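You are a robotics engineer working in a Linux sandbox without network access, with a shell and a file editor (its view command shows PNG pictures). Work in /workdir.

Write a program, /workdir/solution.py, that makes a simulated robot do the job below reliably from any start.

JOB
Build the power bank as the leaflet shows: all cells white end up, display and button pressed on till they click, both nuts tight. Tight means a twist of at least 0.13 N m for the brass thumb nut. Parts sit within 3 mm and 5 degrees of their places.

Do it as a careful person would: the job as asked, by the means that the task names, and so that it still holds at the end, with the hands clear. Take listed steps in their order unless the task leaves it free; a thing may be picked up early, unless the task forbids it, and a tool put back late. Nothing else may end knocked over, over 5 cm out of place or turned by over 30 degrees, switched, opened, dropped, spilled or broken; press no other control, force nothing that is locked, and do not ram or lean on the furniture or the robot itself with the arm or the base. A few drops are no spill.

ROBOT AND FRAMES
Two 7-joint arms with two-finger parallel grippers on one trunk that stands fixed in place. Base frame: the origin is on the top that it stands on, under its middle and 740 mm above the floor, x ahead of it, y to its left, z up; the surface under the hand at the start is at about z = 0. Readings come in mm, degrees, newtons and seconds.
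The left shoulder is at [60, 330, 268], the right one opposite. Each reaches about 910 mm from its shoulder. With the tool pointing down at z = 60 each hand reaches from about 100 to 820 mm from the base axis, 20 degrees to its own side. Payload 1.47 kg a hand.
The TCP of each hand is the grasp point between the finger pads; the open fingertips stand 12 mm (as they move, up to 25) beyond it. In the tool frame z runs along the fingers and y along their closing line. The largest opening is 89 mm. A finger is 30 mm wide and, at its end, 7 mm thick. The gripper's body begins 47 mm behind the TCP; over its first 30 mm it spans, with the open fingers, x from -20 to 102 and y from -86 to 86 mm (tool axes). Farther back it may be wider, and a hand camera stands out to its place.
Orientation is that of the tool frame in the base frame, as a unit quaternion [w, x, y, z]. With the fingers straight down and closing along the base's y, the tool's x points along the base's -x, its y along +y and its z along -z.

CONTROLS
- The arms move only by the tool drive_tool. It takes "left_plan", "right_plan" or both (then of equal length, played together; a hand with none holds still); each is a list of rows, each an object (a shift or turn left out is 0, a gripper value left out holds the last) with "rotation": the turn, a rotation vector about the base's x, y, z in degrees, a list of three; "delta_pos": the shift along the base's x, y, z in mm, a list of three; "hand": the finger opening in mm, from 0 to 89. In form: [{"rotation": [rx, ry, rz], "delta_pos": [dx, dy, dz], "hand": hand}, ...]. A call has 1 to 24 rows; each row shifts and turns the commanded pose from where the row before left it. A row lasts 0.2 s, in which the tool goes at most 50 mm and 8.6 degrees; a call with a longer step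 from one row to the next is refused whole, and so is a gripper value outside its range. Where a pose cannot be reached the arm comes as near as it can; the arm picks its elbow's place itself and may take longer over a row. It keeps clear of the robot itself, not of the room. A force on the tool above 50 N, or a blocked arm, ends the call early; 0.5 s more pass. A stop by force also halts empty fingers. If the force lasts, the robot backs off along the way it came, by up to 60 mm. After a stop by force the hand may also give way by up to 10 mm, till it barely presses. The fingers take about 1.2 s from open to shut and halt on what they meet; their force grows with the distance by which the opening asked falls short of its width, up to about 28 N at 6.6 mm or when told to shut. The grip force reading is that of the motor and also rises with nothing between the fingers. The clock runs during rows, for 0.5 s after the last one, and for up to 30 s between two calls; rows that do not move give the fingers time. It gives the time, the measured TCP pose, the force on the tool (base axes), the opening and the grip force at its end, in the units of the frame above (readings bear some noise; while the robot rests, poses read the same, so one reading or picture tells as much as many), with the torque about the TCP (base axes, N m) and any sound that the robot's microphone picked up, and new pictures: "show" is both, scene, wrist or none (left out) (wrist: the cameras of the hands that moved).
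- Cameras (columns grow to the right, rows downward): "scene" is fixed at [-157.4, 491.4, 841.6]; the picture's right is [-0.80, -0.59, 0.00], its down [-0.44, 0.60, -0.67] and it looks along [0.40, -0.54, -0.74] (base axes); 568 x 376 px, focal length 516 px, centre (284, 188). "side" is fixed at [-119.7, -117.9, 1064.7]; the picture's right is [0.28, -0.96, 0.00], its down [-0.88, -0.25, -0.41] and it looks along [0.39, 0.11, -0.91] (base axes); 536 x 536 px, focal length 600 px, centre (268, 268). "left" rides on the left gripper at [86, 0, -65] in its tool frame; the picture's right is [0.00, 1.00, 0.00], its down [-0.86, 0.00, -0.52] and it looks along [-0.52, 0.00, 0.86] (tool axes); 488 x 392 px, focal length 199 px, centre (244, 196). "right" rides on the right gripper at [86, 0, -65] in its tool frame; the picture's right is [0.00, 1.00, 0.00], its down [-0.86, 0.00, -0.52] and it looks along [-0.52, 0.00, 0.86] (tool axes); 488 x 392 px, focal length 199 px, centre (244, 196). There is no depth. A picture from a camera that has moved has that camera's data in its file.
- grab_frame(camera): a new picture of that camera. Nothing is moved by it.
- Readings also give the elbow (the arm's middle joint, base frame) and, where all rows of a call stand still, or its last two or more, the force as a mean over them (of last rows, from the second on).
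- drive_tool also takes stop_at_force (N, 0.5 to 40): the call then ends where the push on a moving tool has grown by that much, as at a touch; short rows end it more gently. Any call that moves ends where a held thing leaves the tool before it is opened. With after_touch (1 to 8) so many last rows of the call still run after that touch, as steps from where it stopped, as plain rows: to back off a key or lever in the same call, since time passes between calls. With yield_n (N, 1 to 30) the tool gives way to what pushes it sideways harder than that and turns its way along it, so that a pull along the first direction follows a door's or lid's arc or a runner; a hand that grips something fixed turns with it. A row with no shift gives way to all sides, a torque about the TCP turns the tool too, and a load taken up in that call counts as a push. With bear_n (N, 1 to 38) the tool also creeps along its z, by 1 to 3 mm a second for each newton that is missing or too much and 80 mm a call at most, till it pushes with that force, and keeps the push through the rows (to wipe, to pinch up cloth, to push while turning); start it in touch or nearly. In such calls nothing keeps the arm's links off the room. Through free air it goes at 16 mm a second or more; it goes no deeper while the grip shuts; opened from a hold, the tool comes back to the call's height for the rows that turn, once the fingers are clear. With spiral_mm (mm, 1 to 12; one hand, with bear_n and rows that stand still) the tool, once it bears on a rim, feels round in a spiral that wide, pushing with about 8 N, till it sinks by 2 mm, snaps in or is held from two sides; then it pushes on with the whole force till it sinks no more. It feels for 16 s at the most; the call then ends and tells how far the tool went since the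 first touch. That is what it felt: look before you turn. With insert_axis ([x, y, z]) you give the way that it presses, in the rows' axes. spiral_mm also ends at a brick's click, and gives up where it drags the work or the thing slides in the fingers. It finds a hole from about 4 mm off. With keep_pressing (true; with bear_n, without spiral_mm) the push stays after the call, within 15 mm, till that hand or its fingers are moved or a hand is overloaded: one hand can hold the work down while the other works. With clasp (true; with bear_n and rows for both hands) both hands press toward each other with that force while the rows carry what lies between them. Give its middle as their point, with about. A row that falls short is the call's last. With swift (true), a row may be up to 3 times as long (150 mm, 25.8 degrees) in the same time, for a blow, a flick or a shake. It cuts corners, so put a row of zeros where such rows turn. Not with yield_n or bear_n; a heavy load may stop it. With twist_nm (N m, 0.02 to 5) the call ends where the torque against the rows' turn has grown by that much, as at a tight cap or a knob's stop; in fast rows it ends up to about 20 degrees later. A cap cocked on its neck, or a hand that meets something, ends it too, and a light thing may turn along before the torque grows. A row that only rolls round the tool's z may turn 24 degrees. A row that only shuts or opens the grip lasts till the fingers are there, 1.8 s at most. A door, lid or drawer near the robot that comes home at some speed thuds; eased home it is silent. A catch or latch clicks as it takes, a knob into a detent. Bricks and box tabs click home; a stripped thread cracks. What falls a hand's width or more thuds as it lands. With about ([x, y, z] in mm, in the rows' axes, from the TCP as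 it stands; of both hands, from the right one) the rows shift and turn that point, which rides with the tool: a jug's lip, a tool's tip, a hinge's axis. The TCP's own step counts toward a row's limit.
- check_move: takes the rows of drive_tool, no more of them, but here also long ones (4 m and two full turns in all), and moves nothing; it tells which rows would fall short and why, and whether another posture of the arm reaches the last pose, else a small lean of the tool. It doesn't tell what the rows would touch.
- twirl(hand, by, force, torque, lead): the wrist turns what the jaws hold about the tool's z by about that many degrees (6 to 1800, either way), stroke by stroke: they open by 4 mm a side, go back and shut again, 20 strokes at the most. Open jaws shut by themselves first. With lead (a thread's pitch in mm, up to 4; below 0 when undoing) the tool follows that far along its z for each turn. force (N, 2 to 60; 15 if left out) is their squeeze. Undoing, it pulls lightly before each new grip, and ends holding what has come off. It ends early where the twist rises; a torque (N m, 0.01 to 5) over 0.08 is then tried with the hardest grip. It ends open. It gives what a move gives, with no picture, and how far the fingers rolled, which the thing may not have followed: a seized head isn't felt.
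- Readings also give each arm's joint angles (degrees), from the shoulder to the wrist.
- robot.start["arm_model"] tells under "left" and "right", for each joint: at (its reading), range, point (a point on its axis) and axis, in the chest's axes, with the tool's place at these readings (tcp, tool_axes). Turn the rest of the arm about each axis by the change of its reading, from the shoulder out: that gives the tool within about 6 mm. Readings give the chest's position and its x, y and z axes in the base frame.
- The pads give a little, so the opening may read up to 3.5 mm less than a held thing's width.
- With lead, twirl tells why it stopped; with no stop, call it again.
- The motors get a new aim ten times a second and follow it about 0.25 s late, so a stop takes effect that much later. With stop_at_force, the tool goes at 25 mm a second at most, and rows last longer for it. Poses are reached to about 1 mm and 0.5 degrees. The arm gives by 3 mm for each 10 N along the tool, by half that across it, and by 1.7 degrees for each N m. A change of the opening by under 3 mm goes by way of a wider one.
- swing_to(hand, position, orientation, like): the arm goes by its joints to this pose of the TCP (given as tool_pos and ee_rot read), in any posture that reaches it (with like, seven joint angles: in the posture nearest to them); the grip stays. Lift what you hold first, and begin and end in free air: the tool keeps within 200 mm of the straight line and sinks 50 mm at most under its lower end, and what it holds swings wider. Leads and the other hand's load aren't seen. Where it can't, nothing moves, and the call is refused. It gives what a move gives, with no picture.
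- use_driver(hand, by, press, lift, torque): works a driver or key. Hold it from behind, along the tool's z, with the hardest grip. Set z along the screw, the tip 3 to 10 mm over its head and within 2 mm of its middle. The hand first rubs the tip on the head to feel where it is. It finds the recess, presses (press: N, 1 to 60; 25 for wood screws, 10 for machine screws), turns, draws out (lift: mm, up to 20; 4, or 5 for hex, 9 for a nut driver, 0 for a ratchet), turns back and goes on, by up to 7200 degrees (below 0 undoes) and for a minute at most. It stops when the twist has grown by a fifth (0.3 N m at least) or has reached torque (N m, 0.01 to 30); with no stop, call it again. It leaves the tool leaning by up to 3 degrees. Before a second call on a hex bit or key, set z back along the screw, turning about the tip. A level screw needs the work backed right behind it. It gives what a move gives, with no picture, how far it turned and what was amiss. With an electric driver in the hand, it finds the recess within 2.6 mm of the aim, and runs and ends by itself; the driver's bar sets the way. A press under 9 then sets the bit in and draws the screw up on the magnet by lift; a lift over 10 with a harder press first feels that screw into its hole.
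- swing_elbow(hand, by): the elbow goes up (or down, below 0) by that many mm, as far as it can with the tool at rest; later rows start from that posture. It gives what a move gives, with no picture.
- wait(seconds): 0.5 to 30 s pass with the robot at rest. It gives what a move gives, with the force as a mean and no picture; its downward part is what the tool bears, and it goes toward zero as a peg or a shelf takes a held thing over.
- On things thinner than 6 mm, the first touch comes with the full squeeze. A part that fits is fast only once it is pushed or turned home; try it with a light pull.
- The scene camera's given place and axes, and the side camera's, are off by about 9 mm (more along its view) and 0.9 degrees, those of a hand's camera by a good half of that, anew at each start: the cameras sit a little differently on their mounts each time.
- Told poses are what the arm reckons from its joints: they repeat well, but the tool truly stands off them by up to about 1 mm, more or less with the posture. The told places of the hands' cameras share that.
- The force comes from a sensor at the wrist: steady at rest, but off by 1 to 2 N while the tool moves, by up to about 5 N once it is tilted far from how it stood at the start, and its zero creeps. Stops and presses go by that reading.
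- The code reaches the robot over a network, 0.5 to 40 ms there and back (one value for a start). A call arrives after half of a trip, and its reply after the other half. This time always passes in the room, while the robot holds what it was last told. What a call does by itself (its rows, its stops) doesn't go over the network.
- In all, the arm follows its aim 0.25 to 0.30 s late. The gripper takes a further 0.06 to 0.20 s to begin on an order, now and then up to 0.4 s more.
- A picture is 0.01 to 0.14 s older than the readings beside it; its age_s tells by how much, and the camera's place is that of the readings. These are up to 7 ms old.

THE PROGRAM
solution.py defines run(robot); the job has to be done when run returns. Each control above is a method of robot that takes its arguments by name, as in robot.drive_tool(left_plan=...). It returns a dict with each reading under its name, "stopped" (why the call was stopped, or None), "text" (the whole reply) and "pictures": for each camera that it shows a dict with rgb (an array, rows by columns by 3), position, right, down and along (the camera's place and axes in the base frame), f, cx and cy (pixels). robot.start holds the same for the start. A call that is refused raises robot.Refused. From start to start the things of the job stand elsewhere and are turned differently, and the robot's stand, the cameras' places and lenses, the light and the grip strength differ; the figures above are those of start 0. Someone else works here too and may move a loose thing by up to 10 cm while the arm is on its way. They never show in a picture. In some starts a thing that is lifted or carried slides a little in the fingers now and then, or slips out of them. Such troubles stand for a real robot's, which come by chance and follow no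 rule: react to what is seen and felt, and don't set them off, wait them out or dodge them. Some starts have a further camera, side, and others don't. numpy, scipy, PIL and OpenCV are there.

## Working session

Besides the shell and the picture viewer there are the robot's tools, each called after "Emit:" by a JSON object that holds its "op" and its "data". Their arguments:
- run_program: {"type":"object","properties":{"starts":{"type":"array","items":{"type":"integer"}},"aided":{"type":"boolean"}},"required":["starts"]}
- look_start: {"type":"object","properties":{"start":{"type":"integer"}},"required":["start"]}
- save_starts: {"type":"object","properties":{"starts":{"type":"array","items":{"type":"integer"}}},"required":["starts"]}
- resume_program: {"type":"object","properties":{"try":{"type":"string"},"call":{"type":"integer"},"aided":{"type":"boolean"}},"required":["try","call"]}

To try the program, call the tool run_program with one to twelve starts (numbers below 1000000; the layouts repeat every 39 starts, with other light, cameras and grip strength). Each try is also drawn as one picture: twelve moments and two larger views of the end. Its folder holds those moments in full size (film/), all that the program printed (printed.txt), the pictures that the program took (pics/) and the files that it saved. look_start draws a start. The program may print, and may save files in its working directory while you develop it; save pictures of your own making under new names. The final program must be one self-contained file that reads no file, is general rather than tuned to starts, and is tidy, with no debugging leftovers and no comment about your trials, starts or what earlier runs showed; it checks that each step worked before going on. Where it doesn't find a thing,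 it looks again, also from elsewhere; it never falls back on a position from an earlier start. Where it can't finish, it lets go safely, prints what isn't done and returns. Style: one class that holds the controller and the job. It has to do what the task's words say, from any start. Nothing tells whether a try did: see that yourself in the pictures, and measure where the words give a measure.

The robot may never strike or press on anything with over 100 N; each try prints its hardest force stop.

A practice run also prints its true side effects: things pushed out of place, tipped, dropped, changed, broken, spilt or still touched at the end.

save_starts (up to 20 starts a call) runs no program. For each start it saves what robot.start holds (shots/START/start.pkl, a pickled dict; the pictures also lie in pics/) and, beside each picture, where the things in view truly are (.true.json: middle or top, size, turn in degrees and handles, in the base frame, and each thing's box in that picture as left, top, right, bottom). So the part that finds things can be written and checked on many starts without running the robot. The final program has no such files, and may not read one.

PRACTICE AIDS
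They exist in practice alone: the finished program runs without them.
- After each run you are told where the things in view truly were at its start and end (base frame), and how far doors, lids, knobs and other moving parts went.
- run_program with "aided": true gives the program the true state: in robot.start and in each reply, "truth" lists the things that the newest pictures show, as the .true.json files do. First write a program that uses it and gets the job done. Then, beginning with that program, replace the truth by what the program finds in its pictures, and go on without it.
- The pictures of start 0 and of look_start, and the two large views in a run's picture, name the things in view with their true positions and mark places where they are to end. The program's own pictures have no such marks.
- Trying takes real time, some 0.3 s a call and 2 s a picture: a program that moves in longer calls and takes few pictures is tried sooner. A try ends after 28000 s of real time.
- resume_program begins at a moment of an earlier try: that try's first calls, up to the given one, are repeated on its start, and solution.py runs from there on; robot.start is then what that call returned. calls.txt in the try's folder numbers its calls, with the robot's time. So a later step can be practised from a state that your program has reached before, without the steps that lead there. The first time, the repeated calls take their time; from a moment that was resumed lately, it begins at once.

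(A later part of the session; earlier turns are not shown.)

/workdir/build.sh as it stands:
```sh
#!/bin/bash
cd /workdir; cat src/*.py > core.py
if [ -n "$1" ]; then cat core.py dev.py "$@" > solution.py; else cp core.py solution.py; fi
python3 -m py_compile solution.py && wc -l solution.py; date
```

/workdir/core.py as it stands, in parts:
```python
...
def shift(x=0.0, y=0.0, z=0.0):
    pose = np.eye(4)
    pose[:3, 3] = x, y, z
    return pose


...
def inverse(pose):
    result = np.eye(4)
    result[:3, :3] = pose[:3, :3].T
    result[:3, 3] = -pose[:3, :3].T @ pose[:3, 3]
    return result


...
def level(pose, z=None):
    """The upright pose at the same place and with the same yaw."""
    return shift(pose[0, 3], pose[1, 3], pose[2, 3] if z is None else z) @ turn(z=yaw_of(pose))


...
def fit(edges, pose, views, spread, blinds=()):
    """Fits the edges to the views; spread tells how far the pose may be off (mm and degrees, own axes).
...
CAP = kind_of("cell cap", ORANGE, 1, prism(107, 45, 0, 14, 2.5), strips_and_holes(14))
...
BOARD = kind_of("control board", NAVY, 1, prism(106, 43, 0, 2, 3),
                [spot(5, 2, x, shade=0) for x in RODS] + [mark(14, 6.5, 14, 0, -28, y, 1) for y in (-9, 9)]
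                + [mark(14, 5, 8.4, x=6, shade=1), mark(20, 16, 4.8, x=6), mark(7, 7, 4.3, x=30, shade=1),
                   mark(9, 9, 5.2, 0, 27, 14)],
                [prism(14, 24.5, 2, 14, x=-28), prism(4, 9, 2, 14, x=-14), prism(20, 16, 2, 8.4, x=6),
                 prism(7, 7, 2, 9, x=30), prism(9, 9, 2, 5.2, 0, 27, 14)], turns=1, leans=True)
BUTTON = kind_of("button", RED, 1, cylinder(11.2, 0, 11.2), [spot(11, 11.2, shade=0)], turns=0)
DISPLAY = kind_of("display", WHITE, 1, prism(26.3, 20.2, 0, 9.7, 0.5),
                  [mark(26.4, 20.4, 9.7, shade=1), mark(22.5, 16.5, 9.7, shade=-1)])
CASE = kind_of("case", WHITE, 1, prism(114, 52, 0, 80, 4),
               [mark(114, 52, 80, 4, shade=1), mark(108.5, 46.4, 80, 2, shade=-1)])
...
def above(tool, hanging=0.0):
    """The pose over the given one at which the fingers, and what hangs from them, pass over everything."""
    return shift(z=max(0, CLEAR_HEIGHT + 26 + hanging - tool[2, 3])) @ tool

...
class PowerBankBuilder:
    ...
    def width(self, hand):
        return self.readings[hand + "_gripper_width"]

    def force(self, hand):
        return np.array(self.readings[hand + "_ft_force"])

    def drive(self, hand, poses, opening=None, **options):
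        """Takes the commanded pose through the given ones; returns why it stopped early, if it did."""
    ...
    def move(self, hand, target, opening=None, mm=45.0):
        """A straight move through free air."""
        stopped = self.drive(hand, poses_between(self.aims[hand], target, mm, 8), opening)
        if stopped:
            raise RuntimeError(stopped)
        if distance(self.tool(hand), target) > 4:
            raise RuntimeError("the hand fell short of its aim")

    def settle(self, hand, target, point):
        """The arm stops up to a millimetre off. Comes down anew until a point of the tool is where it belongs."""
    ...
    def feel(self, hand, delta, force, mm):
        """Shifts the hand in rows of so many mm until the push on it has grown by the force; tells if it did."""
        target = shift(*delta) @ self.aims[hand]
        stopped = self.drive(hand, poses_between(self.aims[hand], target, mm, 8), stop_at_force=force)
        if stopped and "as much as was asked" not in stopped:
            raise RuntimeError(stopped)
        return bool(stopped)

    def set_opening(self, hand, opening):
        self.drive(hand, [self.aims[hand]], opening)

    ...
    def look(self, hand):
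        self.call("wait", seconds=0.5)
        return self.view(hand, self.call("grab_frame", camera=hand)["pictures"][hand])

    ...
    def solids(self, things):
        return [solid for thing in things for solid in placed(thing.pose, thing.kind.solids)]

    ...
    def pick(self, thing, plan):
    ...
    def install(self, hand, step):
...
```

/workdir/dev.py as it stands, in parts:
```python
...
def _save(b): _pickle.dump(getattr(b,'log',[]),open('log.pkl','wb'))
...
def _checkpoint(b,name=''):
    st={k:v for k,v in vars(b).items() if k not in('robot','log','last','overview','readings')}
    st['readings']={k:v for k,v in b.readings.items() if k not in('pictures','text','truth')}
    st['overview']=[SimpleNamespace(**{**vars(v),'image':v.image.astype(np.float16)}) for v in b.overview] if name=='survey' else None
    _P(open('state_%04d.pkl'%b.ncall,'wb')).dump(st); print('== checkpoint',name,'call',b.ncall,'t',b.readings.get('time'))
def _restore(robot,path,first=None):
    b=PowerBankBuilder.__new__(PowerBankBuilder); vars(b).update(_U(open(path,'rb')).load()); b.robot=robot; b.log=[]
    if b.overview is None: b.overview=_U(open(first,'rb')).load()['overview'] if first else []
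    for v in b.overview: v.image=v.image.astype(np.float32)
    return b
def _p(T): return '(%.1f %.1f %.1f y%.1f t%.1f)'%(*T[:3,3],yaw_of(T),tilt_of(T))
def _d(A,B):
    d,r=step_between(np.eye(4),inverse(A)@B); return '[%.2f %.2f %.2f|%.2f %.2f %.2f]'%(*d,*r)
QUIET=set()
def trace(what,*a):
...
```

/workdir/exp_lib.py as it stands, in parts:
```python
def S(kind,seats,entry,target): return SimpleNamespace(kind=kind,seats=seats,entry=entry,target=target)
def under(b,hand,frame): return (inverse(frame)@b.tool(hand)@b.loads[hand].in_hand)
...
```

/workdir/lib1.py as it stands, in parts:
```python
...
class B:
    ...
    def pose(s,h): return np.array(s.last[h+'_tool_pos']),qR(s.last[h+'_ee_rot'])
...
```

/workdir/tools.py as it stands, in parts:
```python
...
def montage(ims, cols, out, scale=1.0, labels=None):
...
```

```bash
cd /workdir && cat src/30_edges.py src/40_finding.py; cat dev_load.py; ls start0 start0/pics shots/5
```

```text
# ----------------------------------------------------------------------------------------------
# Fitting a model's edges to pictures
# ----------------------------------------------------------------------------------------------

EDGE = np.dtype([("point", float, 3), ("span", float, 3), ("face", float, 3), ("wall", float, 3),
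                 ("flat", bool), ("shade", float)])
EDGE_STEP = 2.5


def edges_of(solid, style="outline", shade=0):
    """Short pieces of a solid's edges: of its "outline", of a "cutout", or of its top as a flat "mark".

    shade is 1 where the inside is lighter than the outside, -1 where it is darker, else 0."""
    (length, width, height), radius = solid.half, solid.radius
    facets = 1 if radius == 0 else 3 if radius < min(length, width) else 6
    angles = np.radians(np.linspace(0, 90, facets + 1) + 90 * np.arange(4)[:, None])
    middles = np.array([(1, 1), (-1, 1), (-1, -1), (1, -1)]) * (length - radius, width - radius)
    corners = (middles[:, None] + radius * np.stack([np.cos(angles), np.sin(angles)], -1)).reshape(-1, 2)
    corners = np.c_[corners, np.zeros(len(corners))]
    corners = corners[np.linalg.norm(np.roll(corners, -1, 0) - corners, axis=1) > 1e-6]
    sides, up = np.roll(corners, -1, 0) - corners, np.array([0, 0, 1.0])
    walls = np.cross(sides, up) / np.linalg.norm(sides, axis=1)[:, None] * (-1 if style == "cutout" else 1)
    lines = []
    for corner, side, wall, last_wall in zip(corners, sides, walls, np.roll(walls, 1, 0)):
        lines.append((corner + height * up, side, up, wall))
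        if style != "mark":
            lines.append((corner - height * up, side, -up, wall))
        if style == "outline":
            lines.append((corner - height * up, 2 * height * up, last_wall, wall))
    pieces = []
    for start, span, face, wall in lines:
        count = int(np.ceil(np.linalg.norm(span) / EDGE_STEP))
        pieces += [(start + span * (k + 0.5) / count, span / count, face, wall, style == "mark", shade)
                   for k in range(count)]
    return placed_edges(solid.pose, np.array(pieces, EDGE))


def placed_edges(pose, edges):
    edges = edges.copy()
    edges["point"] = apply(pose, edges["point"])
    for name in ("span", "face", "wall"):
        edges[name] = edges[name] @ pose[:3, :3].T
    return edges


def view_of(picture, pose, blinds=()):
    """A picture with its camera's pose, and the solids close to the camera that hide things from it."""
    image = cv2.GaussianBlur((picture["rgb"].astype(np.float32) / 255) ** 2.2, (0, 0), 0.6)
    return SimpleNamespace(image=image, pose=pose, focus=picture["f"], blinds=list(blinds),
                           centre=np.array([picture["cx"], picture["cy"]]) - 0.5)


def project(view, points):
    """The pixels of points, and whether they lie within the picture."""
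    seen = (points - view.pose[:3, 3]) @ view.pose[:3, :3]
    pixels = view.centre + view.focus * seen[..., :2] / np.maximum(seen[..., 2:], 1)
    inside = (pixels > 2).all(-1) & (pixels < np.array(view.image.shape[1::-1]) - 3).all(-1)
    return pixels, inside & (seen[..., 2] > 20)


def hidden(eye, points, solids):
    """Which points the solids, taken as boxes, hide from the eye."""
    result = np.zeros(points.shape[:-1], bool)
    for solid in solids:
        start = (eye - solid.pose[:3, 3]) @ solid.pose[:3, :3]
        way = (points - eye) @ solid.pose[:3, :3] + 1e-9
        half = solid.half - np.array([0.2, 0.2, 0]) * solid.radius
        first, second = (-half - start) / way, (half - start) / way
        enter, leave = np.minimum(first, second).max(-1), np.maximum(first, second).min(-1)
        result |= (enter < leave) & (leave > 0) & (enter < 0.99)
    return result


def sample(image, pixels):
    return cv2.remap(image, pixels.astype(np.float32), None, cv2.INTER_CUBIC, borderMode=cv2.BORDER_REPLICATE)


def look_across(edges, pose, view, reach, blinds=()):
    """Looks across each visible edge piece, reach pixels to either side, at every half pixel.

    Gives how far each piece moves in the picture per mm and degree of the part, its weight, and the
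    strength of the picture's edges along that line."""
    local = inverse(pose) @ view.pose
    rays = local[:3, 3] - edges["point"]
    facing, walled = (edges["face"] * rays).sum(1) > 0, (edges["wall"] * rays).sum(1) > 0
    points = apply(pose, edges["point"])
    pixels, inside = project(view, points)
    keep = inside & np.where(edges["flat"], facing, facing != walled)
    keep[keep] = ~hidden(view.pose[:3, 3], points[keep], view.blinds + list(blinds))
    edges, rays, pixels = edges[keep], rays[keep], pixels[keep]
    if not len(edges):
        return np.zeros((0, 6)), np.zeros(0), np.zeros((0, 4 * reach + 1))
    planes = np.cross(rays, edges["span"])
    planes *= np.sign((planes * (edges["wall"] + edges["face"] * ~edges["flat"][:, None])).sum(1))[:, None]
    normals, depths = planes @ local[:3, :2], -rays @ local[:3, 2]
    sizes = np.linalg.norm(normals, axis=1) + 1e-9
    normals /= sizes[:, None]
    gains = planes * (view.focus / depths / sizes)[:, None]
    motion = np.c_[gains, np.radians(np.cross(edges["point"], gains))]
    weights = np.minimum(1, view.focus * sizes / depths ** 2 / 2)
    line = pixels[:, None] + normals[:, None] * np.arange(-reach - 0.5, reach + 1, 0.5)[:, None]
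    aside = 0.6 * weights[:, None, None] * normals[:, None, ::-1] * (1, -1)
    colours = (sample(view.image, line + aside) + sample(view.image, line - aside)) / 2
    change = colours[:, :-2] - colours[:, 2:]
    strength = np.linalg.norm(change, axis=2) * (change.sum(2) * edges["shade"][:, None] >= 0)
    brightness = cv2.dilate(np.linalg.norm(colours, axis=2), np.ones((1, 13)))[:, 1:-1]
    return motion, weights, strength / (brightness + 0.015)


def nearest_edges(strength, tolerance):
    """For each line the offset of its best edge near the middle, and how far that can be trusted."""
    before, here, after = strength[:, :-2], strength[:, 1:-1], strength[:, 2:]
    peaks = (here >= before) & (here > after)
    offsets = (np.arange(here.shape[1]) - here.shape[1] // 2
               + (before - after) / np.minimum(2 * (before + after - 2 * here), -1e-6)) / 2
    trust = peaks * here ** 2 / (here ** 2 + 0.07 ** 2) / (1 + (offsets / tolerance) ** 2) ** 2
    best = np.arange(len(trust)), trust.argmax(1)
    return np.where(peaks[best], offsets[best], 0), trust[best]


def nudged(pose, offset):
    return pose @ shift(*offset[:3]) @ turn(*offset[3:])


def fit(edges, pose, views, spread, blinds=()):
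    """Fits the edges to the views; spread tells how far the pose may be off (mm and degrees, own axes).

    Gives the pose, the share of the edges that the pictures bear out, and how much of them is in view."""
    def measured(offset, reach):
        found = [look_across(edges, nudged(pose, offset), view, reach, blinds) for view in views]
        return [np.concatenate(part) for part in zip(*found)]

    spread, reach = np.array(spread, float), 20
    motion, weights, strength = measured(np.zeros(6), reach)
    if weights.sum() < 4:
        return pose, 0.0, 0.0
    some = np.linspace(0, len(weights) - 1, min(len(weights), 300)).astype(int)
    merit = (strength ** 2 / (strength ** 2 + 0.1 ** 2) * weights[:, None])[some]
    random, parents = np.random.default_rng(0), np.zeros((1, 6))
    for scale, blur in ((1.0, 2.0), (0.4, 1.5), (0.2, 1.0), (0.1, 0.5)):
        trials = np.repeat(parents, 800 // len(parents), 0) + random.normal(size=(800, 6)) * spread * scale
        trials = np.r_[parents, trials]
        columns = np.clip(np.rint(2 * (trials @ motion[some].T + reach)), 0, 4 * reach).astype(int)
        scores = cv2.GaussianBlur(merit, (9, 1), blur)[np.arange(len(some)), columns].sum(1) / weights[some].sum()
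        parents = trials[np.argsort(0.004 * ((trials / spread) ** 2).sum(1) - scores)[:16]]
    offset = parents[0]
    for tolerance in (1.5, 1.2, 1.0, 0.8, 0.8):
        motion, weights, strength = measured(offset, 3)
        misses, trust = nearest_edges(strength, tolerance)
        weighted = motion.T * weights * trust
        offset = offset + np.linalg.solve(weighted @ motion + np.diag(spread ** -2),
                                          weighted @ misses - offset / spread ** 2)
    return nudged(pose, offset), (weights * trust).sum() / max(weights.sum(), 4), weights.sum()


# ----------------------------------------------------------------------------------------------
# Finding things by their colours
# ----------------------------------------------------------------------------------------------

MAP_STEP = 2.0
# Colour, range of hue (degrees round grey in log red/green and log blue/green), least saturation.
HUES = ((BROWN, -80, -35, 0.3), (NAVY, 100, 130, 0.35), (PURPLE, 42, 88, 0.55), (RED, -22, 15, 0.9),
        (ORANGE, -61, -28, 1.1), (BRASS, -105, -61, 1.0), (GREEN, -170, -122, 0.55))


def colours_of(view):
    """Names the colour of each pixel. The blue table serves as the reference for cast and brightness."""
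    logs = np.log(cv2.GaussianBlur(view.image, (0, 0), 0.5) + 0.002)
    chroma, brightness = logs[..., [0, 2]] - logs[..., [1]], logs.mean(2)
    blue, some = np.array([-0.75, 0.57]), chroma[::4, ::4].reshape(-1, 2)
    for tolerance in (0.5, 0.25, 0.2):
        near = np.linalg.norm(some - blue, axis=1) < tolerance
        blue = np.median(some[near], 0) if near.sum() > 100 else blue
    table = np.linalg.norm(chroma - blue, axis=2) < 0.27
    share = cv2.blur(table.astype(np.float32), (41, 41))
    usual = np.median(brightness[table]) if table.any() else brightness.mean()
    brightness -= (cv2.blur(brightness * table, (41, 41)) + 0.02 * usual) / (share + 0.02)
    tint = chroma - blue - (0.73, -0.6)
    hue, saturation = np.degrees(np.arctan2(tint[..., 1], tint[..., 0])), np.linalg.norm(tint, axis=2)
    colours = np.full(hue.shape, OTHER, np.uint8)
    colours[(saturation < 0.38) & (brightness < 0.55)] = DARK
    colours[table] = BLUE
    for colour, low, high, least in HUES:
        colours[(hue > low) & (hue < high) & (saturation > least) & ~table] = colour
    colours[(saturation < 0.45) & (brightness > 0.65)] = WHITE
    rows, columns = np.mgrid[1:hue.shape[0]:3, 1:hue.shape[1]:3]
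    rays = np.stack([columns - view.centre[0], rows - view.centre[1], np.full(rows.shape, view.focus)], -1)
    rays = rays @ view.pose[:3, :3].T
    ends = view.pose[:3, 3] + rays * (view.pose[2, 3] / np.maximum(-rays[..., 2:], 20))
    covered = cv2.dilate(hidden(view.pose[:3, 3], ends, view.blinds).astype(np.uint8), np.ones((2, 2)))
    colours[cv2.resize(covered, hue.shape[::-1], interpolation=cv2.INTER_NEAREST) > 0] = UNSEEN
    return colours


def sharpness(camera, points):
    """How well a camera sees level patches at the points; 1 from straight above at 300 mm."""
    rays = camera[:3, 3] - points
    span = np.linalg.norm(rays, axis=-1)
    return (300 / span) ** 2 * np.maximum(rays[..., 2] / span, 0) ** 3


def map_points(area, z=0.0):
    """The points of a map of the area (least x, least y, greatest x, greatest y), by x and y."""
    x, y = np.meshgrid(np.arange(area[0], area[2], MAP_STEP), np.arange(area[1], area[3], MAP_STEP), indexing="ij")
    return np.stack([x, y, np.full(x.shape, z)], -1).astype(np.float32)


def colour_map(view, points):
    pixels, inside = project(view, points)
    return cv2.remap(view.colours, pixels.astype(np.float32), None, cv2.INTER_NEAREST) * inside


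def colour_shares(views, points, *groups):
    """For each group of colours, how far the views agree that the points have one of them."""
    total, shares = 1e-4, [0.0] * len(groups)
    for view in views:
        colours = colour_map(view, points)
        weight = (colours != UNSEEN) * np.minimum(sharpness(view.pose, points), 2) ** 2
        total = total + weight
        shares = [share + weight * np.isin(colours, group) for share, group in zip(shares, groups)]
    return [(share / total).astype(np.float32) for share in shares]


def colour_matches(kind, views, area, most):
    """Level poses at which the kind's top has its colour and stands out from what is round it."""
    points = map_points(area, kind.height + 5 * kind.leans)
    own, ground = colour_shares(views, points, [WHITE if kind is CELL else kind.colour], [BLUE, BROWN, PURPLE])
    reach = int(np.hypot(kind.length, kind.width) / 2 / MAP_STEP) + 6
    patch = map_points((-reach * MAP_STEP,) * 2 + ((reach + 0.5) * MAP_STEP,) * 2)
    beyond = np.linalg.norm(patch, axis=2) - kind.length / 2
    around = (beyond > 2) & (beyond < 12)
    if kind is CELL:
        ground, around = 2 * colour_shares(views, points - (0, 0, 20), [PURPLE])[0], beyond < 3
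    best, best_yaw = np.zeros(own.shape), np.zeros(own.shape)
    for yaw in np.arange(0, 180, 4 if kind.length > 50 else 10) if kind.turns else [0]:
        depth = depth_outside(placed(turn(z=yaw), [prism(kind.length, kind.width, -99, 99, kind.radius)])[0], patch)
        inner, outer = (depth < (-2 if kind is CELL else 0)) & (depth > -9), (depth > 1.5) & (depth < 8)
        if kind in (CASE, DISPLAY):
            inner, outer = (depth < 0) & (depth > -2.7), outer | (depth < -4) & (depth > -10)
        score = cv2.filter2D(own, -1, inner / inner.sum() - 0.8 * outer / outer.sum(), borderType=cv2.BORDER_CONSTANT)
        best_yaw[score > best] = yaw
        best = np.maximum(best, score)
    best *= np.minimum(1, 2.5 * cv2.filter2D(ground, -1, around / around.sum()))
    matches = []
    while len(matches) < most and best.max() > 0.15:
        peak = np.unravel_index(best.argmax(), best.shape)
        matches.append((shift(*points[peak][:2]) @ turn(z=best_yaw[peak]), best[peak]))
        best[np.linalg.norm(points - points[peak], axis=2) < max(14, kind.width)] = 0
    return matches


def best_views(views, point, count):
    """The views that show the point best."""
    seeing = [view for view in views if colour_map(view, point[None, None])[0, 0] != UNSEEN]
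    return sorted(seeing, key=lambda view: -sharpness(view.pose, point))[:count]


def fit_lying(kind, pose, views, off=3.0, blinds=()):
    """Fits a thing that lies on the table, or on a stand, within about off mm of the pose."""
    if kind.leans:
        return fit(kind.edges, pose, views, (off, off, off, 2 * off, off, off), blinds)
    pose, support, amount = fit(kind.edges, pose, views, (off, off, 0.4, 0.01, 0.01, off if kind.turns else 0.01), blinds)
    return level(pose), support, amount


def find(kind, views, area, most=None):
    """The things of a kind that the views show in the area, the most certain first."""
    found = []
    for pose, match in colour_matches(kind, views, area, most or kind.count + (5 if kind.colour == DARK else 3)):
        near = best_views(views, pose[:3, 3] + (0, 0, kind.height), 3)
        if not near:
            continue
        starts = [pose @ turn(z=yaw) for yaw in ((0, 180) if kind.turns == 1 else (0,))]
        if kind.leans:
            starts = [p @ shift(z=z) @ turn(x=roll) for p in starts for z, roll in ((1, 0), (8, 0), (6, 12), (6, -12))]
        pose = max((fit_lying(kind, start, near) for start in starts), key=lambda result: result[1])[0]
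        pose, support, _ = fit_lying(kind, pose, near, 1.5)
        found.append(SimpleNamespace(kind=kind, pose=pose, support=support, match=match))
    return sorted(found, key=lambda thing: -thing.support * np.sqrt(thing.match))


def is_sure(thing):
    return thing.support * np.sqrt(thing.match) > {LID.name: 0.49, TRAY.name: 0.2}.get(thing.kind.name, 0.37)


def room_from(views):
    """The walls where the blue table is seen to end, and the leaflets that lean against the back one."""
    points = map_points((-100, -1100, 900, 500))
    blue, paper = colour_shares(views, points, [BLUE], [WHITE, DARK])
    table = points[cv2.erode((blue > 0.4).astype(np.uint8), np.ones((9, 9)), borderValue=0) > 0]
    right, back = table[:, 1].min() - 8, table[:, 0].max() + 8
    room = [prism(4000, 200, 0, 2000, y=right - 100), prism(200, 4000, 0, 2000, x=back + 100)]
    front = np.roll(paper, -2, 0) * np.roll(blue, 2, 0) * (points[..., 0] > 400) * (points[..., 0] < back - 100)
    line = map_points((-30, -212, 31, 213))
    yaws = np.arange(-7, 7.1, 0.5)
    bands = [np.abs(line[..., 0] + line[..., 1] * np.radians(yaw)) < 3 for yaw in yaws]
    scores = np.array([cv2.filter2D(front, -1, band / band.sum(), borderType=cv2.BORDER_CONSTANT) for band in bands])
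    if scores.max() < 0.3:
        return room + leaflet(shift(back - 230, right), 3000)
    scores[..., np.argmax(scores.max((0, 1)) > 0.6 * scores.max()) + 120:] = 0
    yaw, row, column = np.unravel_index(scores.argmax(), scores.shape)
    middle = shift(*points[row, column]) @ turn(z=yaws[yaw])
    return room + leaflet(middle @ shift(-3, -220), 440) + leaflet(shift(middle[0, 3] - 20, middle[1, 3] + 220), 1000)


def leaflet(corner, width):
    return placed(corner @ turn(y=30.5), [prism(200, width, 0, 310, x=100, y=width / 2)])


# ----------------------------------------------------------------------------------------------
# Where the cameras sit on the hands
# ----------------------------------------------------------------------------------------------

def finger_edges():
    """The outline of the open fingers as their own camera sees it, in the tool frame."""
    lines = (((-14.4, 44.4, -23), (0, 0, 28), (0, -1, 0)), ((-11, 44.4, 10.2), (22, 0, 0), (0, -1, 0)),
             ((15.4, 46.9, 9.9), (0, 4, 0), (0, 0, 1)), ((16, 51.45, -3), (0, 0, 12), (0, 1, 0)))
    return np.array([((start + np.multiply(span, share)) * side, np.multiply(span, side) / 8, (1, 0, -1),
                      np.multiply(outward, side), True, -1)
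                     for start, span, outward in lines for side in ((1, 1, 1), (1, -1, 1))
                     for share in np.linspace(0, 1, 8)], EDGE)


FINGER_EDGES = finger_edges()


def mount_by_fingers(picture):
    """The camera's pose in the tool frame, from where the open fingers show in its picture."""
    view = view_of(picture, NOMINAL_MOUNT)
    starts = [NOMINAL_MOUNT @ shift(*offset) @ inverse(NOMINAL_MOUNT)
              for offset in grid((-7, 0, 7), (-7, 0, 7), (-18, -9, 0, 9, 18))]
    tool = max((fit(FINGER_EDGES, start, [view], (3, 3, 3, 0.1, 0.1, 0.1)) for start in starts),
               key=lambda result: result[1])[0]
    return inverse(fit(FINGER_EDGES, tool, [view], (1, 1, 1, 0.3, 0.3, 0.3))[0]) @ NOMINAL_MOUNT


def carried_over(pose):
    """Turns a small shift and turn in a pose's own axes into one in the axes that it is given in."""
    result = np.kron(np.eye(2), pose[:3, :3])
    result[:3, 3:] = np.radians(np.cross(np.eye(3), pose[:3, 3]) @ pose[:3, :3])
    return result


def adjust_mounts(mounts, views, things):
    """Refines both cameras' mounts together with the poses of things that stand level on the table."""
    spread = np.r_[np.tile((2, 2, 2, 0.3, 0.3, 0.3), 2), np.tile((3, 3, 0.05, 0.01, 0.01, 3), len(things))]
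    for tolerance in (4, 3, 2, 1.5, 1, 1, 1):
        normal, pull = np.diag(spread ** -2.0), np.zeros(len(spread))
        for view in views:
            view.pose = view.tool @ mounts[view.hand]
            bare = SimpleNamespace(**{**vars(view), "blinds": []})
            sights = [(k, thing.kind.edges, thing.pose, view) for k, thing in enumerate(things)]
            for k, edges, pose, seen_in in sights + [(None, FINGER_EDGES, view.tool, bare)]:
                motion, weights, strength = look_across(edges, pose, seen_in, 6)
                misses, trust = nearest_edges(strength, tolerance)
                rows, first = np.zeros((len(motion), len(spread))), 6 * HANDS.index(view.hand)
                rows[:, first:first + 6] = -motion @ carried_over(inverse(pose) @ view.pose)
                if k is not None:
                    rows[:, 12 + 6 * k:18 + 6 * k] = motion
                normal += rows.T * weights * trust @ rows
                pull += rows.T * weights * trust @ misses
        changes = np.linalg.solve(normal, pull).reshape(-1, 6)
        mounts.update({hand: nudged(mounts[hand], change) for hand, change in zip(HANDS, changes)})
        for thing, change in zip(things, changes[2:]):
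            thing.pose = level(nudged(thing.pose, change), 0)
    for view in views:
        view.pose = view.tool @ mounts[view.hand]


def load(g,path,first=None):
    if '_restore' not in g: exec(open('/workdir/dev.py').read(),g)
    return g['_restore'](None,path,first)
shots/5:
pics
start.pkl

start0:
pics

start0/pics:
000_left.json
000_left.png
000_right.json
000_right.png
000_scene.json
000_scene.png
000_side.json
000_side.png
```

```bash
cd /workdir && ls v | head -80; ls pics | head; ls runs; ls runs/022_start5 runs/022_start5/pics | head -60
```

```text
a.png
b.png
c.png
pose_base.pkl
pose_board.pkl
pose_button.pkl
pose_cap.pkl
pose_case.pkl
pose_cell.pkl
pose_display.pkl
pose_holder.pkl
pose_lid.pkl
pose_nut.pkl
pose_plate.pkl
pose_rack.pkl
pose_spacer.pkl
pose_stand.pkl
003_start0
004_start0
005_start0
006_start1
006_start2
006_start5
006_start9
007_start1
007_start18
007_start5
008_start1
009_start1
010_start1
011_start1
012_start1
013_start1
014_start5
015_start5
016_start5
017_start5
018_start5
019_start5
020_start5
021_start5
022_start5
runs/022_start5:
calls.txt
film
film.png
log.pkl
pics
printed.txt
solution.py
state_0501.pkl
state_0534.pkl
state_0569.pkl

runs/022_start5/pics:
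517_right.json
517_right.png
522_right.json
522_right.png
527_right.json
527_right.png
539_right.json
539_right.png
543_right.json
543_right.png
551_right.json
551_right.png
557_right.json
557_right.png
561_right.json
561_right.png
573_right.json
573_right.png
577_right.json
577_right.png
585_right.json
585_right.png
592_right.json
592_right.png
596_right.json
596_right.png
609_right.json
609_right.png
613_right.json
613_right.png
622_right.json
622_right.png
```

View /workdir/start0/pics/000_side.png

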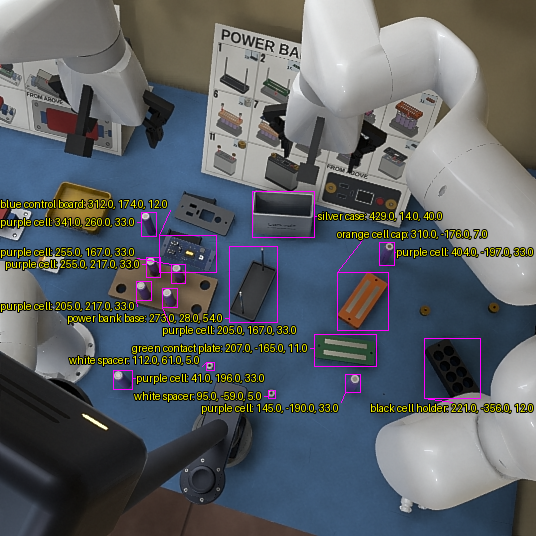

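```bash
cd /workdir && ls runs/003_start0/pics | head -50; ls runs/004_start0/pics | head -40; ls runs/005_start0/pics | wc -l; cat tools.py | head -60
```

```text
000_left.json
000_left.png
000_right.json
000_right.png
000_scene.json
000_scene.png
000_side.json
000_side.png
003_right.json
003_right.png
006_right.json
006_right.png
008_right.json
008_right.png
010_right.json
010_right.png
012_right.json
012_right.png
015_right.json
015_right.png
017_right.json
017_right.png
019_right.json
019_right.png
000_left.json
000_left.png
000_right.json
000_right.png
000_scene.json
000_scene.png
000_side.json
000_side.png
005_right.json
005_right.png
007_right.json
007_right.png
009_right.json
009_right.png
011_right.json
011_right.png
014_right.json
014_right.png
016_right.json
016_right.png
018_right.json
018_right.png
022_right.json
022_right.png
024_right.json
024_right.png
028_right.json
028_right.png
030_right.json
030_right.png
034_right.json
034_right.png
036_right.json
036_right.png
038_right.json
038_right.png
042_right.json
042_right.png
047_left.json
047_left.png
42
import cv2, numpy as np, glob, json, pickle, sys
def montage(ims, cols, out, scale=1.0, labels=None):
    ims=[cv2.imread(i) if isinstance(i,str) else i for i in ims]
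    ims=[cv2.resize(i,None,fx=scale,fy=scale,interpolation=cv2.INTER_CUBIC if scale>1 else cv2.INTER_AREA) if scale!=1 else i.copy() for i in ims]
    h=max(i.shape[0] for i in ims); w=max(i.shape[1] for i in ims)
    rows=(len(ims)+cols-1)//cols
    M=np.zeros((rows*h,cols*w,3),np.uint8)
    for k,i in enumerate(ims):
        if labels: cv2.putText(i,str(labels[k]),(4,16),0,0.55,(0,255,255),2)
        M[k//cols*h:k//cols*h+i.shape[0],k%cols*w:k%cols*w+i.shape[1]]=i
    cv2.imwrite(out,M)
def crop(f,box,s):
    i=cv2.imread(f) if isinstance(f,str) else f
    return cv2.resize(i[box[1]:box[3],box[0]:box[2]],None,fx=s,fy=s,interpolation=cv2.INTER_CUBIC)
```

```bash
cd /workdir && python -c "
import tools,glob
f=sorted(glob.glob('runs/003_start0/pics/*_right.png'))[1:]
tools.montage(f,3,'v/a.png',1.0,[x[-13:] for x in f])"
```

```text
(no output)
```

View /workdir/v/a.png

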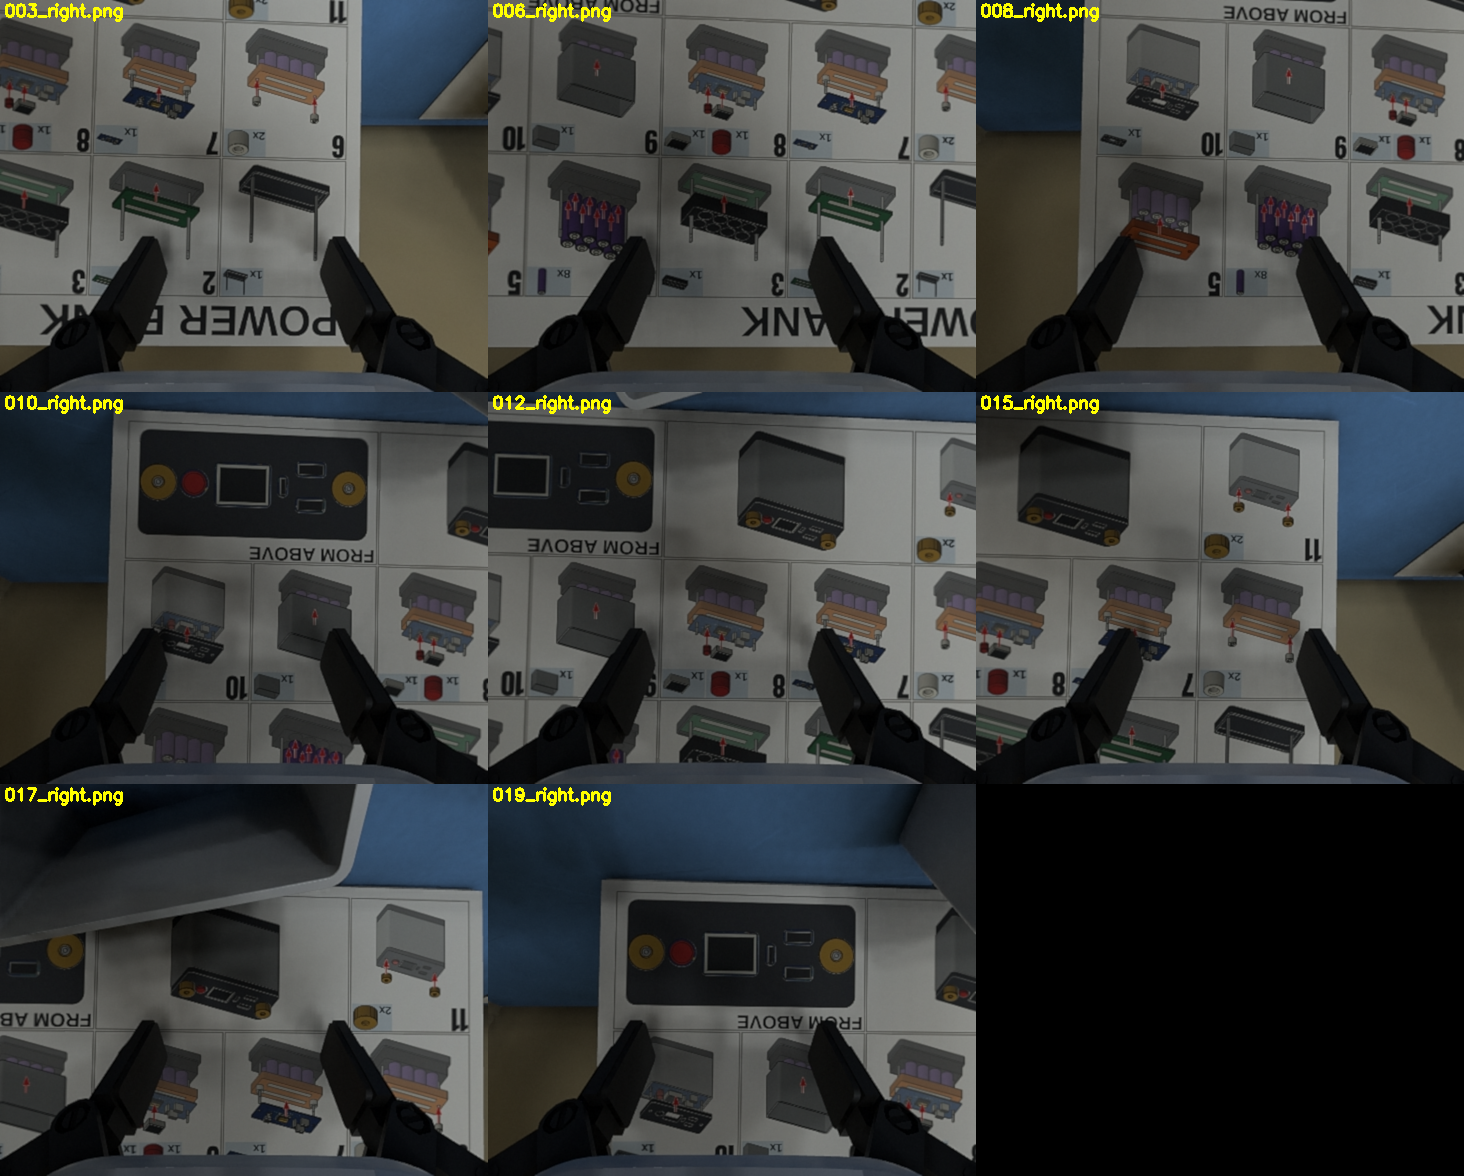

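```bash
cd /workdir && cat >> exp_lib.py <<'EOF'
def do2(b,step,floor,forces=(3,6,10,15,22)):
    kind=step.kind; b.tag=kind.name.split()[-1]; print('---',kind.name,b.ncall,b.readings.get('time'))
    thing=[t for t in b.things if t.kind is kind][0]
    plan=b.plan(thing,[b.built[0].pose@s for s in step.seats]); hand=plan.hand
    b.pick(thing,plan)
    seat,frame,drop=b.install(hand,step)
    load=b.loads[hand]
    b.settle(hand,shift(z=step.entry+2.5-seat[2,3])@frame@seat@inverse(load.in_hand),load.in_hand[:3,3])
    print('settled',_d(seat,under(b,hand,frame)))
    _checkpoint(b,'settled')
    z=under(b,hand,frame)[2,3]
    hit=b.feel(hand,(0,0,floor-z),2,0.7)
    print('touch',hit,_d(level(seat,0),under(b,hand,frame)),b.force(hand))
    return hand,seat,frame
def press_trace(b,hand,seat,frame,limit=20,n=24,dz=0.5):
    for k in range(n):
        b.drive(hand,[shift(z=-dz)@b.aims[hand]]); z=under(b,hand,frame)[2,3]
        print('%.2f:%.1f'%(z,b.force(hand)[2]),end=' ')
        if abs(b.force(hand)[2])>limit: break
    print(_d(level(seat,0),under(b,hand,frame)),b.force(hand),b.width(hand))
def finish(b,hand,seat,frame,z=None):
    kind=b.loads[hand].kind
    seat=seat.copy(); seat[2,3]=under(b,hand,frame)[2,3] if z is None else z
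    b.set_opening(hand,kind.hold+5); b.loads[hand]=None
    b.move(hand,above(b.aims[hand]),mm=25)
    part=SimpleNamespace(kind=kind,seat=seat,pose=frame@seat); b.built.append(part)
    v=b.look(hand); pose,s,n=fit(kind.edges,part.pose,[v],(1,1,3,0.5,0.5,0.5),b.solids(b.built[:-1])); trace('refit',part,pose,s,n)
    _checkpoint(b,kind.name)
EOF
cat > exp_a.py <<'EOF'
def run(robot):
    b=_restore(robot,'/workdir/runs/022_start5/state_0569.pkl'); QUIET.update(['assembly','pick short'])
    board=b.built[-1].seat; board[2,3]=85; print(_p(board))
    try:
        hand,seat,frame=do2(b,S(BUTTON,[board@shift(30,0,4.3)],95,BOARD),84)
        press_trace(b,hand,seat,frame,limit=18)
        b.look(hand)
        b.drive(hand,[shift(z=4)@b.aims[hand]]) if False else None
        finish(b,hand,seat,frame)
    finally: _save(b)
EOF
./build.sh exp_lib.py exp_a.py; tail -3 runs/022_start5/calls.txt
```

```text
1356 solution.py
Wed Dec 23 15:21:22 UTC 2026
567 749.8 s drive_tool
568 750.8 s wait
569 750.9 s grab_frame
```

Emit:
{"op": "resume_program", "data": {"try": "022_start5", "call": 569}}

```text
start 5: the program ran to its end; ended at 806 s after 55 calls; force stops 0; side effects: none; picture: runs/023_start5/film.png
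truly, at the start (base frame, mm): power bank base middle [174.0, -24.0, 54.0], turned 170.0 degrees; green contact plate middle [171.0, -143.0, 8.0], turned -119.0 degrees; black cell holder middle [333.0, -146.0, 12.0], turned -64.0 degrees; purple cell middle [317.0, 315.0, 33.0], turned -166.0 degrees; purple cell middle [255.0, 217.0, 33.0], turned -43.0 degrees; purple cell middle [255.0, 167.0, 33.0], turned 4.0 degrees; purple cell middle [335.0, -24.0, 33.0], turned -143.0 degrees; purple cell middle [98.0, 127.0, 33.0], turned 57.0 degrees; purple cell middle [205.0, 217.0, 33.0], turned 145.0 degrees; purple cell middle [205.0, 167.0, 33.0], turned -168.0 degrees; purple cell middle [205.0, 117.0, 33.0], turned -121.0 degrees; orange cell cap middle [331.0, -353.0, 7.0], turned -153.0 degrees; white spacer middle [436.0, -153.0, 5.0], turned -25.0 degrees; white spacer middle [384.0, -60.0, 5.0], turned 11.0 degrees; blue control board middle [306.0, 187.0, 11.0], turned -92.0 degrees; silver case middle [411.0, 34.0, 40.0], turned 80.0 degrees
truly, at the end (base frame, mm): power bank base middle [176.0, -22.0, 54.0], turned 170.0 degrees; black cell holder middle [175.0, -22.0, 20.0], turned -10.0 degrees; purple cell middle [208.0, -17.0, 40.0], turned 111.0 degrees; purple cell middle [187.0, -14.0, 40.0], turned -2.0 degrees; purple cell middle [166.0, -10.0, 40.0], turned -127.0 degrees; purple cell middle [146.0, -7.0, 40.0], turned -147.0 degrees; orange cell cap middle [175.0, -22.0, 68.0], turned 170.0 degrees; white spacer middle [129.0, -14.0, 80.0], turned 43.0 degrees; white spacer middle [223.0, -30.0, 80.0], turned 17.0 degrees; blue control board middle [176.0, -22.0, 92.0], turned -10.0 degrees; silver case middle [411.0, 34.0, 40.0],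 turned 80.0 degrees; grey top plate middle [430.0, 197.0, 12.0], turned -95.0 degrees; charge display middle [434.0, -241.0, 5.0], turned -127.0 degrees; red button cap middle [206.0, -27.0, 95.0], turned -144.0 degrees; brass thumb nut middle [286.0, 28.0, 5.0], turned -156.0 degrees; brass thumb nut middle [288.0, -242.0, 5.0], turned -11.0 degrees
(0.0 0.0 85.0 y180.0 t0.0)
--- button 569 750.8
  refit button (237.7 58.6 0.1 y-0.3 t0.0) [-0.56 0.01 0.02|0.00 0.00 -0.00] 0.76/34
  refit button (237.7 58.5 0.1 y-0.3 t0.0) [0.04 -0.06 0.02|0.00 0.00 -0.00] 0.65/89
  width 12.0 [-0.1 -0.1 -0.5]
  target base (173.6 -23.7 -0.5 y170.0 t0.0) [-0.05 0.08 -0.16|-0.00 0.00 0.10] 0.63/211
  load [0.41 0.11 0.04|-0.02 0.72 0.00] now [0.53 0.11 -28.79|0.08 0.59 0.08] 0.50/51
  target base (173.7 -23.6 -0.2 y170.1 t0.0) [-0.04 0.00 -0.07|0.00 0.00 0.16] 0.58/314
(0.4 -0.4)(0.5 -0.4)(0.2 0.0)settled [0.22 0.05 8.45|-0.10 -0.00 -0.12]
== checkpoint settled call 597 t 781.7
  extra 598 {'heard': 'snap'}
touch True [0.21 -0.46 89.55|-0.10 -0.00 -0.12] [-0.3 -0.2 -0.6]
89.55:-0.3 89.55:-0.3 89.25:1.6 89.15:2.2 89.05:4.3 89.05:4.2 89.15:4.1 89.05:6.3 89.05:6.0 89.05:7.8 89.05:7.8 88.95:10.0 89.05:9.9 89.05:12.4 89.05:12.4 88.85:14.2 88.85:14.1 88.85:16.5 88.85:16.4 88.75:19.1 [-1.27 -2.31 88.75|-0.45 0.08 -0.12] [-2.2 -4.4 19.1] 12.0
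  refit button (203.9 -26.6 88.0 y170.1 t0.1) [-0.30 -2.21 -0.48|0.08 0.02 -0.00] 0.72/46
== checkpoint button call 624 t 806.1
```

```bash
cd /workdir && cat > exp_a.py <<'EOF'
def run(robot):
    b=_restore(robot,'/workdir/runs/023_start5/state_0624.pkl'); QUIET.update(['assembly','pick short'])
    board=b.built[-2].seat; b.built[-1].seat[2,3]=89.3
    try:
        hand,seat,frame=do2(b,S(DISPLAY,[board@shift(6,0,4.8)],95,BOARD),84)
        press_trace(b,hand,seat,frame,limit=12)
        b.look(hand)
        finish(b,hand,seat,frame)
    finally: _save(b)
EOF
./build.sh exp_lib.py exp_a.py; tail -1 runs/023_start5/calls.txt
```

```text
1355 solution.py
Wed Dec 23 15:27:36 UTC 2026
624 806.2 s grab_frame
```

Emit:
{"op": "resume_program", "data": {"try": "023_start5", "call": 624}}

```text
start 5: the program ran to its end; ended at 864 s after 51 calls; force stops 0; side effects: none; picture: runs/024_start5/film.png
truly, at the start (base frame, mm): power bank base middle [174.0, -24.0, 54.0], turned 170.0 degrees; green contact plate middle [171.0, -143.0, 8.0], turned -119.0 degrees; black cell holder middle [333.0, -146.0, 12.0], turned -64.0 degrees; purple cell middle [317.0, 315.0, 33.0], turned -166.0 degrees; purple cell middle [255.0, 217.0, 33.0], turned -43.0 degrees; purple cell middle [255.0, 167.0, 33.0], turned 4.0 degrees; purple cell middle [335.0, -24.0, 33.0], turned -143.0 degrees; purple cell middle [98.0, 127.0, 33.0], turned 57.0 degrees; purple cell middle [205.0, 217.0, 33.0], turned 145.0 degrees; purple cell middle [205.0, 167.0, 33.0], turned -168.0 degrees; purple cell middle [205.0, 117.0, 33.0], turned -121.0 degrees; orange cell cap middle [331.0, -353.0, 7.0], turned -153.0 degrees; white spacer middle [436.0, -153.0, 5.0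], turned -25.0 degrees; white spacer middle [384.0, -60.0, 5.0], turned 11.0 degrees; blue control board middle [306.0, 187.0, 11.0], turned -92.0 degrees; silver case middle [411.0, 34.0, 40.0], turned 80.0 degrees
truly, at the end (base frame, mm): power bank base middle [177.0, -23.0, 54.0], turned 170.0 degrees; green contact plate middle [177.0, -23.0, 5.0], turned -10.0 degrees; black cell holder middle [176.0, -23.0, 20.0], turned -10.0 degrees; purple cell middle [209.0, -18.0, 40.0], turned 111.0 degrees; purple cell middle [188.0, -15.0, 40.0], turned -2.0 degrees; purple cell middle [168.0, -11.0, 40.0], turned -127.0 degrees; purple cell middle [147.0, -7.0, 40.0], turned -147.0 degrees; orange cell cap middle [177.0, -23.0, 68.0], turned 170.0 degrees; white spacer middle [224.0, -31.0, 80.0], turned 17.0 degrees; blue control board middle [177.0, -23.0, 92.0], turned -10.0 degrees; silver case middle [411.0, 34.0, 40.0], turned 80.0 degrees; grey top plate middle [430.0, 197.0, 12.0], turned -95.0 degrees; charge display middle [183.0, -24.0, 94.0], turned 170.0 degrees; red button cap middle [207.0, -28.0, 95.0], turned -144.0 degrees; brass thumb nut middle [286.0, 28.0, 5.0], turned -156.0 degrees; brass thumb nut middle [288.0, -242.0, 5.0], turned -11.0 degrees
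--- display 624 806.1
  refit display (433.9 -240.6 0.3 y52.6 t0.0) [0.96 0.24 -0.00|0.00 0.00 0.22] 0.89/114
  refit display (433.8 -240.7 0.1 y52.6 t0.0) [-0.13 -0.00 -0.23|0.00 0.00 -0.01] 0.77/235
  width 20.1 [-0.4 -0.4  0.2]
  target base (176.4 -21.7 -0.5 y170.1 t0.0) [-0.03 -0.06 -0.04|-0.00 0.00 -0.01] 0.74/238
  load [0.26 0.05 -0.36|0.05 0.71 -0.09] now [-5.08 0.06 -26.98|0.25 0.87 0.19] 0.53/79
  target base (176.4 -21.6 -0.2 y170.2 t0.0) [-0.13 -0.10 -0.01|-0.00 0.00 -0.05] 0.67/342
(0.3 -0.3)(0.4 -0.3)(0.2 -0.2)settled [0.24 -0.13 7.92|-0.01 -0.07 0.01]
== checkpoint settled call 654 t 845.2
  extra 655 {'heard': 'snap'}
touch True [0.21 0.07 90.02|-0.01 -0.07 0.01] [-1.5 -0.4 -0.4]
90.02:-0.7 89.72:1.1 89.72:1.0 89.53:2.0 89.54:2.2 89.34:4.5 89.34:4.5 89.35:6.1 89.35:6.2 89.25:8.4 89.25:8.2 89.15:10.6 89.15:10.5 89.15:13.0 [-0.79 1.38 89.15|0.07 0.28 0.13] [-2.4  3.1 13. ] 20.1
  refit display (182.2 -23.8 88.1 y170.1 t0.2) [-0.11 1.17 -0.90|-0.03 -0.18 -0.06] 0.76/116
== checkpoint display call 675 t 864.1
```

```bash
cd /workdir && cat > exp_a.py <<'EOF'
def run(robot):
    b=_restore(robot,'/workdir/runs/024_start5/state_0675.pkl'); QUIET.update(['pick short'])
    b.built[-1].seat[2,3]=89.5
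    try:
        hand,seat,frame=do2(b,S(CASE,[shift(0,0,12)],100,CAP),82)
        for floor in (70,36,27,16,5):
            z=under(b,hand,frame)[2,3]
            hit=b.feel(hand,(0,0,floor-z),3,1.5); print('to',floor,hit,_d(level(seat,0),under(b,hand,frame)),b.force(hand),b.readings[hand+'_ft_torque'])
            if hit: break
        press_trace(b,hand,seat,frame,limit=8)
        b.look(hand)
        finish(b,hand,seat,frame)
    finally: _save(b)
EOF
./build.sh exp_lib.py exp_a.py; tail -1 runs/024_start5/calls.txt
```

```text
1359 solution.py
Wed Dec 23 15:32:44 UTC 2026
675 864.1 s grab_frame
```

Emit:
{"op": "resume_program", "data": {"try": "024_start5", "call": 675}}

```text
start 5: the program ran to its end; ended at 933 s after 52 calls; force stops 0; side effects: none; picture: runs/025_start5/film.png
truly, at the start (base frame, mm): power bank base middle [174.0, -24.0, 54.0], turned 170.0 degrees; green contact plate middle [171.0, -143.0, 8.0], turned -119.0 degrees; black cell holder middle [333.0, -146.0, 12.0], turned -64.0 degrees; purple cell middle [317.0, 315.0, 33.0], turned -166.0 degrees; purple cell middle [255.0, 217.0, 33.0], turned -43.0 degrees; purple cell middle [255.0, 167.0, 33.0], turned 4.0 degrees; purple cell middle [335.0, -24.0, 33.0], turned -143.0 degrees; purple cell middle [98.0, 127.0, 33.0], turned 57.0 degrees; purple cell middle [205.0, 217.0, 33.0], turned 145.0 degrees; purple cell middle [205.0, 167.0, 33.0], turned -168.0 degrees; purple cell middle [205.0, 117.0, 33.0], turned -121.0 degrees; orange cell cap middle [331.0, -353.0, 7.0], turned -153.0 degrees; white spacer middle [436.0, -153.0, 5.0], turned -25.0 degrees; white spacer middle [384.0, -60.0, 5.0], turned 11.0 degrees; blue control board middle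 [306.0, 187.0, 11.0], turned -92.0 degrees; silver case middle [411.0, 34.0, 40.0], turned 80.0 degrees
truly, at the end (base frame, mm): power bank base middle [177.0, -23.0, 54.0], turned 170.0 degrees; black cell holder middle [177.0, -23.0, 20.0], turned -10.0 degrees; orange cell cap middle [177.0, -23.0, 68.0], turned 170.0 degrees; blue control board middle [177.0, -23.0, 92.0], turned -10.0 degrees; silver case middle [177.0, -23.0, 52.0], turned -10.0 degrees; grey top plate middle [430.0, 197.0, 12.0], turned -95.0 degrees; charge display middle [183.0, -24.0, 94.0], turned 170.0 degrees; red button cap middle [206.0, -29.0, 95.0], turned -145.0 degrees; brass thumb nut middle [286.0, 28.0, 5.0], turned -156.0 degrees; brass thumb nut middle [288.0, -242.0, 5.0], turned -11.0 degrees; leaflet middle [582.0, 75.0, 133.0], turned -90.0 degrees
--- case 675 864.1
  refit case (411.1 34.3 -0.2 y79.8 t0.0) [0.15 -0.33 -0.08|0.00 0.00 -0.10] 0.88/416
  refit case (411.0 34.3 -0.1 y79.8 t0.0) [0.05 0.08 0.06|0.00 0.00 0.02] 0.86/848
  width 51.9 [-0.3 -0.2  0.4]
  assembly base (177.3 -22.8 0.0 y170.1 t0.0) [-1.22 0.92 0.19|-0.00 -0.00 -0.12] 0.62/288
  target base (178.2 -23.0 0.1 y170.1 t0.0) [-0.93 0.07 0.05|-0.00 -0.00 -0.02] 0.55/23
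  load [0.24 0.03 0.03|0.05 -0.09 -0.10] now [0.49 0.03 -77.47|0.06 -0.25 -0.15] 0.81/395
  assembly base (177.2 -22.8 -0.1 y170.0 t0.0) [0.12 0.03 -0.09|-0.00 -0.00 -0.10] 0.68/679
  target base (176.7 -22.7 -0.0 y169.9 t0.0) [0.42 -0.04 0.04|0.00 0.00 -0.08] 0.83/61
(0.7 -0.3)(0.1 0.6)(-0.7 -0.4)(0.5 -0.1)(0.3 0.4)(0.2 -0.1)settled [0.25 -0.03 90.97|0.17 -0.24 0.15]
== checkpoint settled call 706 t 901.9
touch False [0.49 -0.19 81.57|0.17 -0.24 0.15] [-0.2 -0.4 -0.9]
to 70 False [-0.10 -0.26 70.17|-0.09 0.08 -0.30] [-0.2 -0.3 -0.8] [0.05, -0.03, 0.01]
to 36 False [-0.38 -0.41 35.77|-0.09 0.08 -0.19] [-0.1 -0.2 -0.8] [0.02, -0.02, 0.01]
to 27 False [-0.31 -0.20 27.07|-0.09 0.08 -0.19] [-0.2 -0.4 -0.9] [0.06, -0.02, 0.01]
to 16 False [-0.38 0.19 15.57|-0.09 0.08 -0.19] [-0.1 -0.4 -0.9] [0.06, -0.02, 0.01]
to 5 True [-0.14 -0.07 11.87|-0.09 0.08 -0.19] [ 0.1 -0.3 -0.1] [0.02, 0.0, 0.01]
11.87:-0.1 11.77:2.4 11.77:2.5 11.77:5.0 11.77:4.9 11.77:6.5 11.77:6.6 11.77:9.0 [-0.46 0.37 11.77|-0.08 -0.04 -0.19] [-0.4  1.4  9. ] 51.9
  refit case (177.1 -23.1 11.9 y169.8 t0.1) [-0.39 0.32 0.19|-0.06 0.03 -0.11] 0.90/416
== checkpoint case call 727 t 933.1
```

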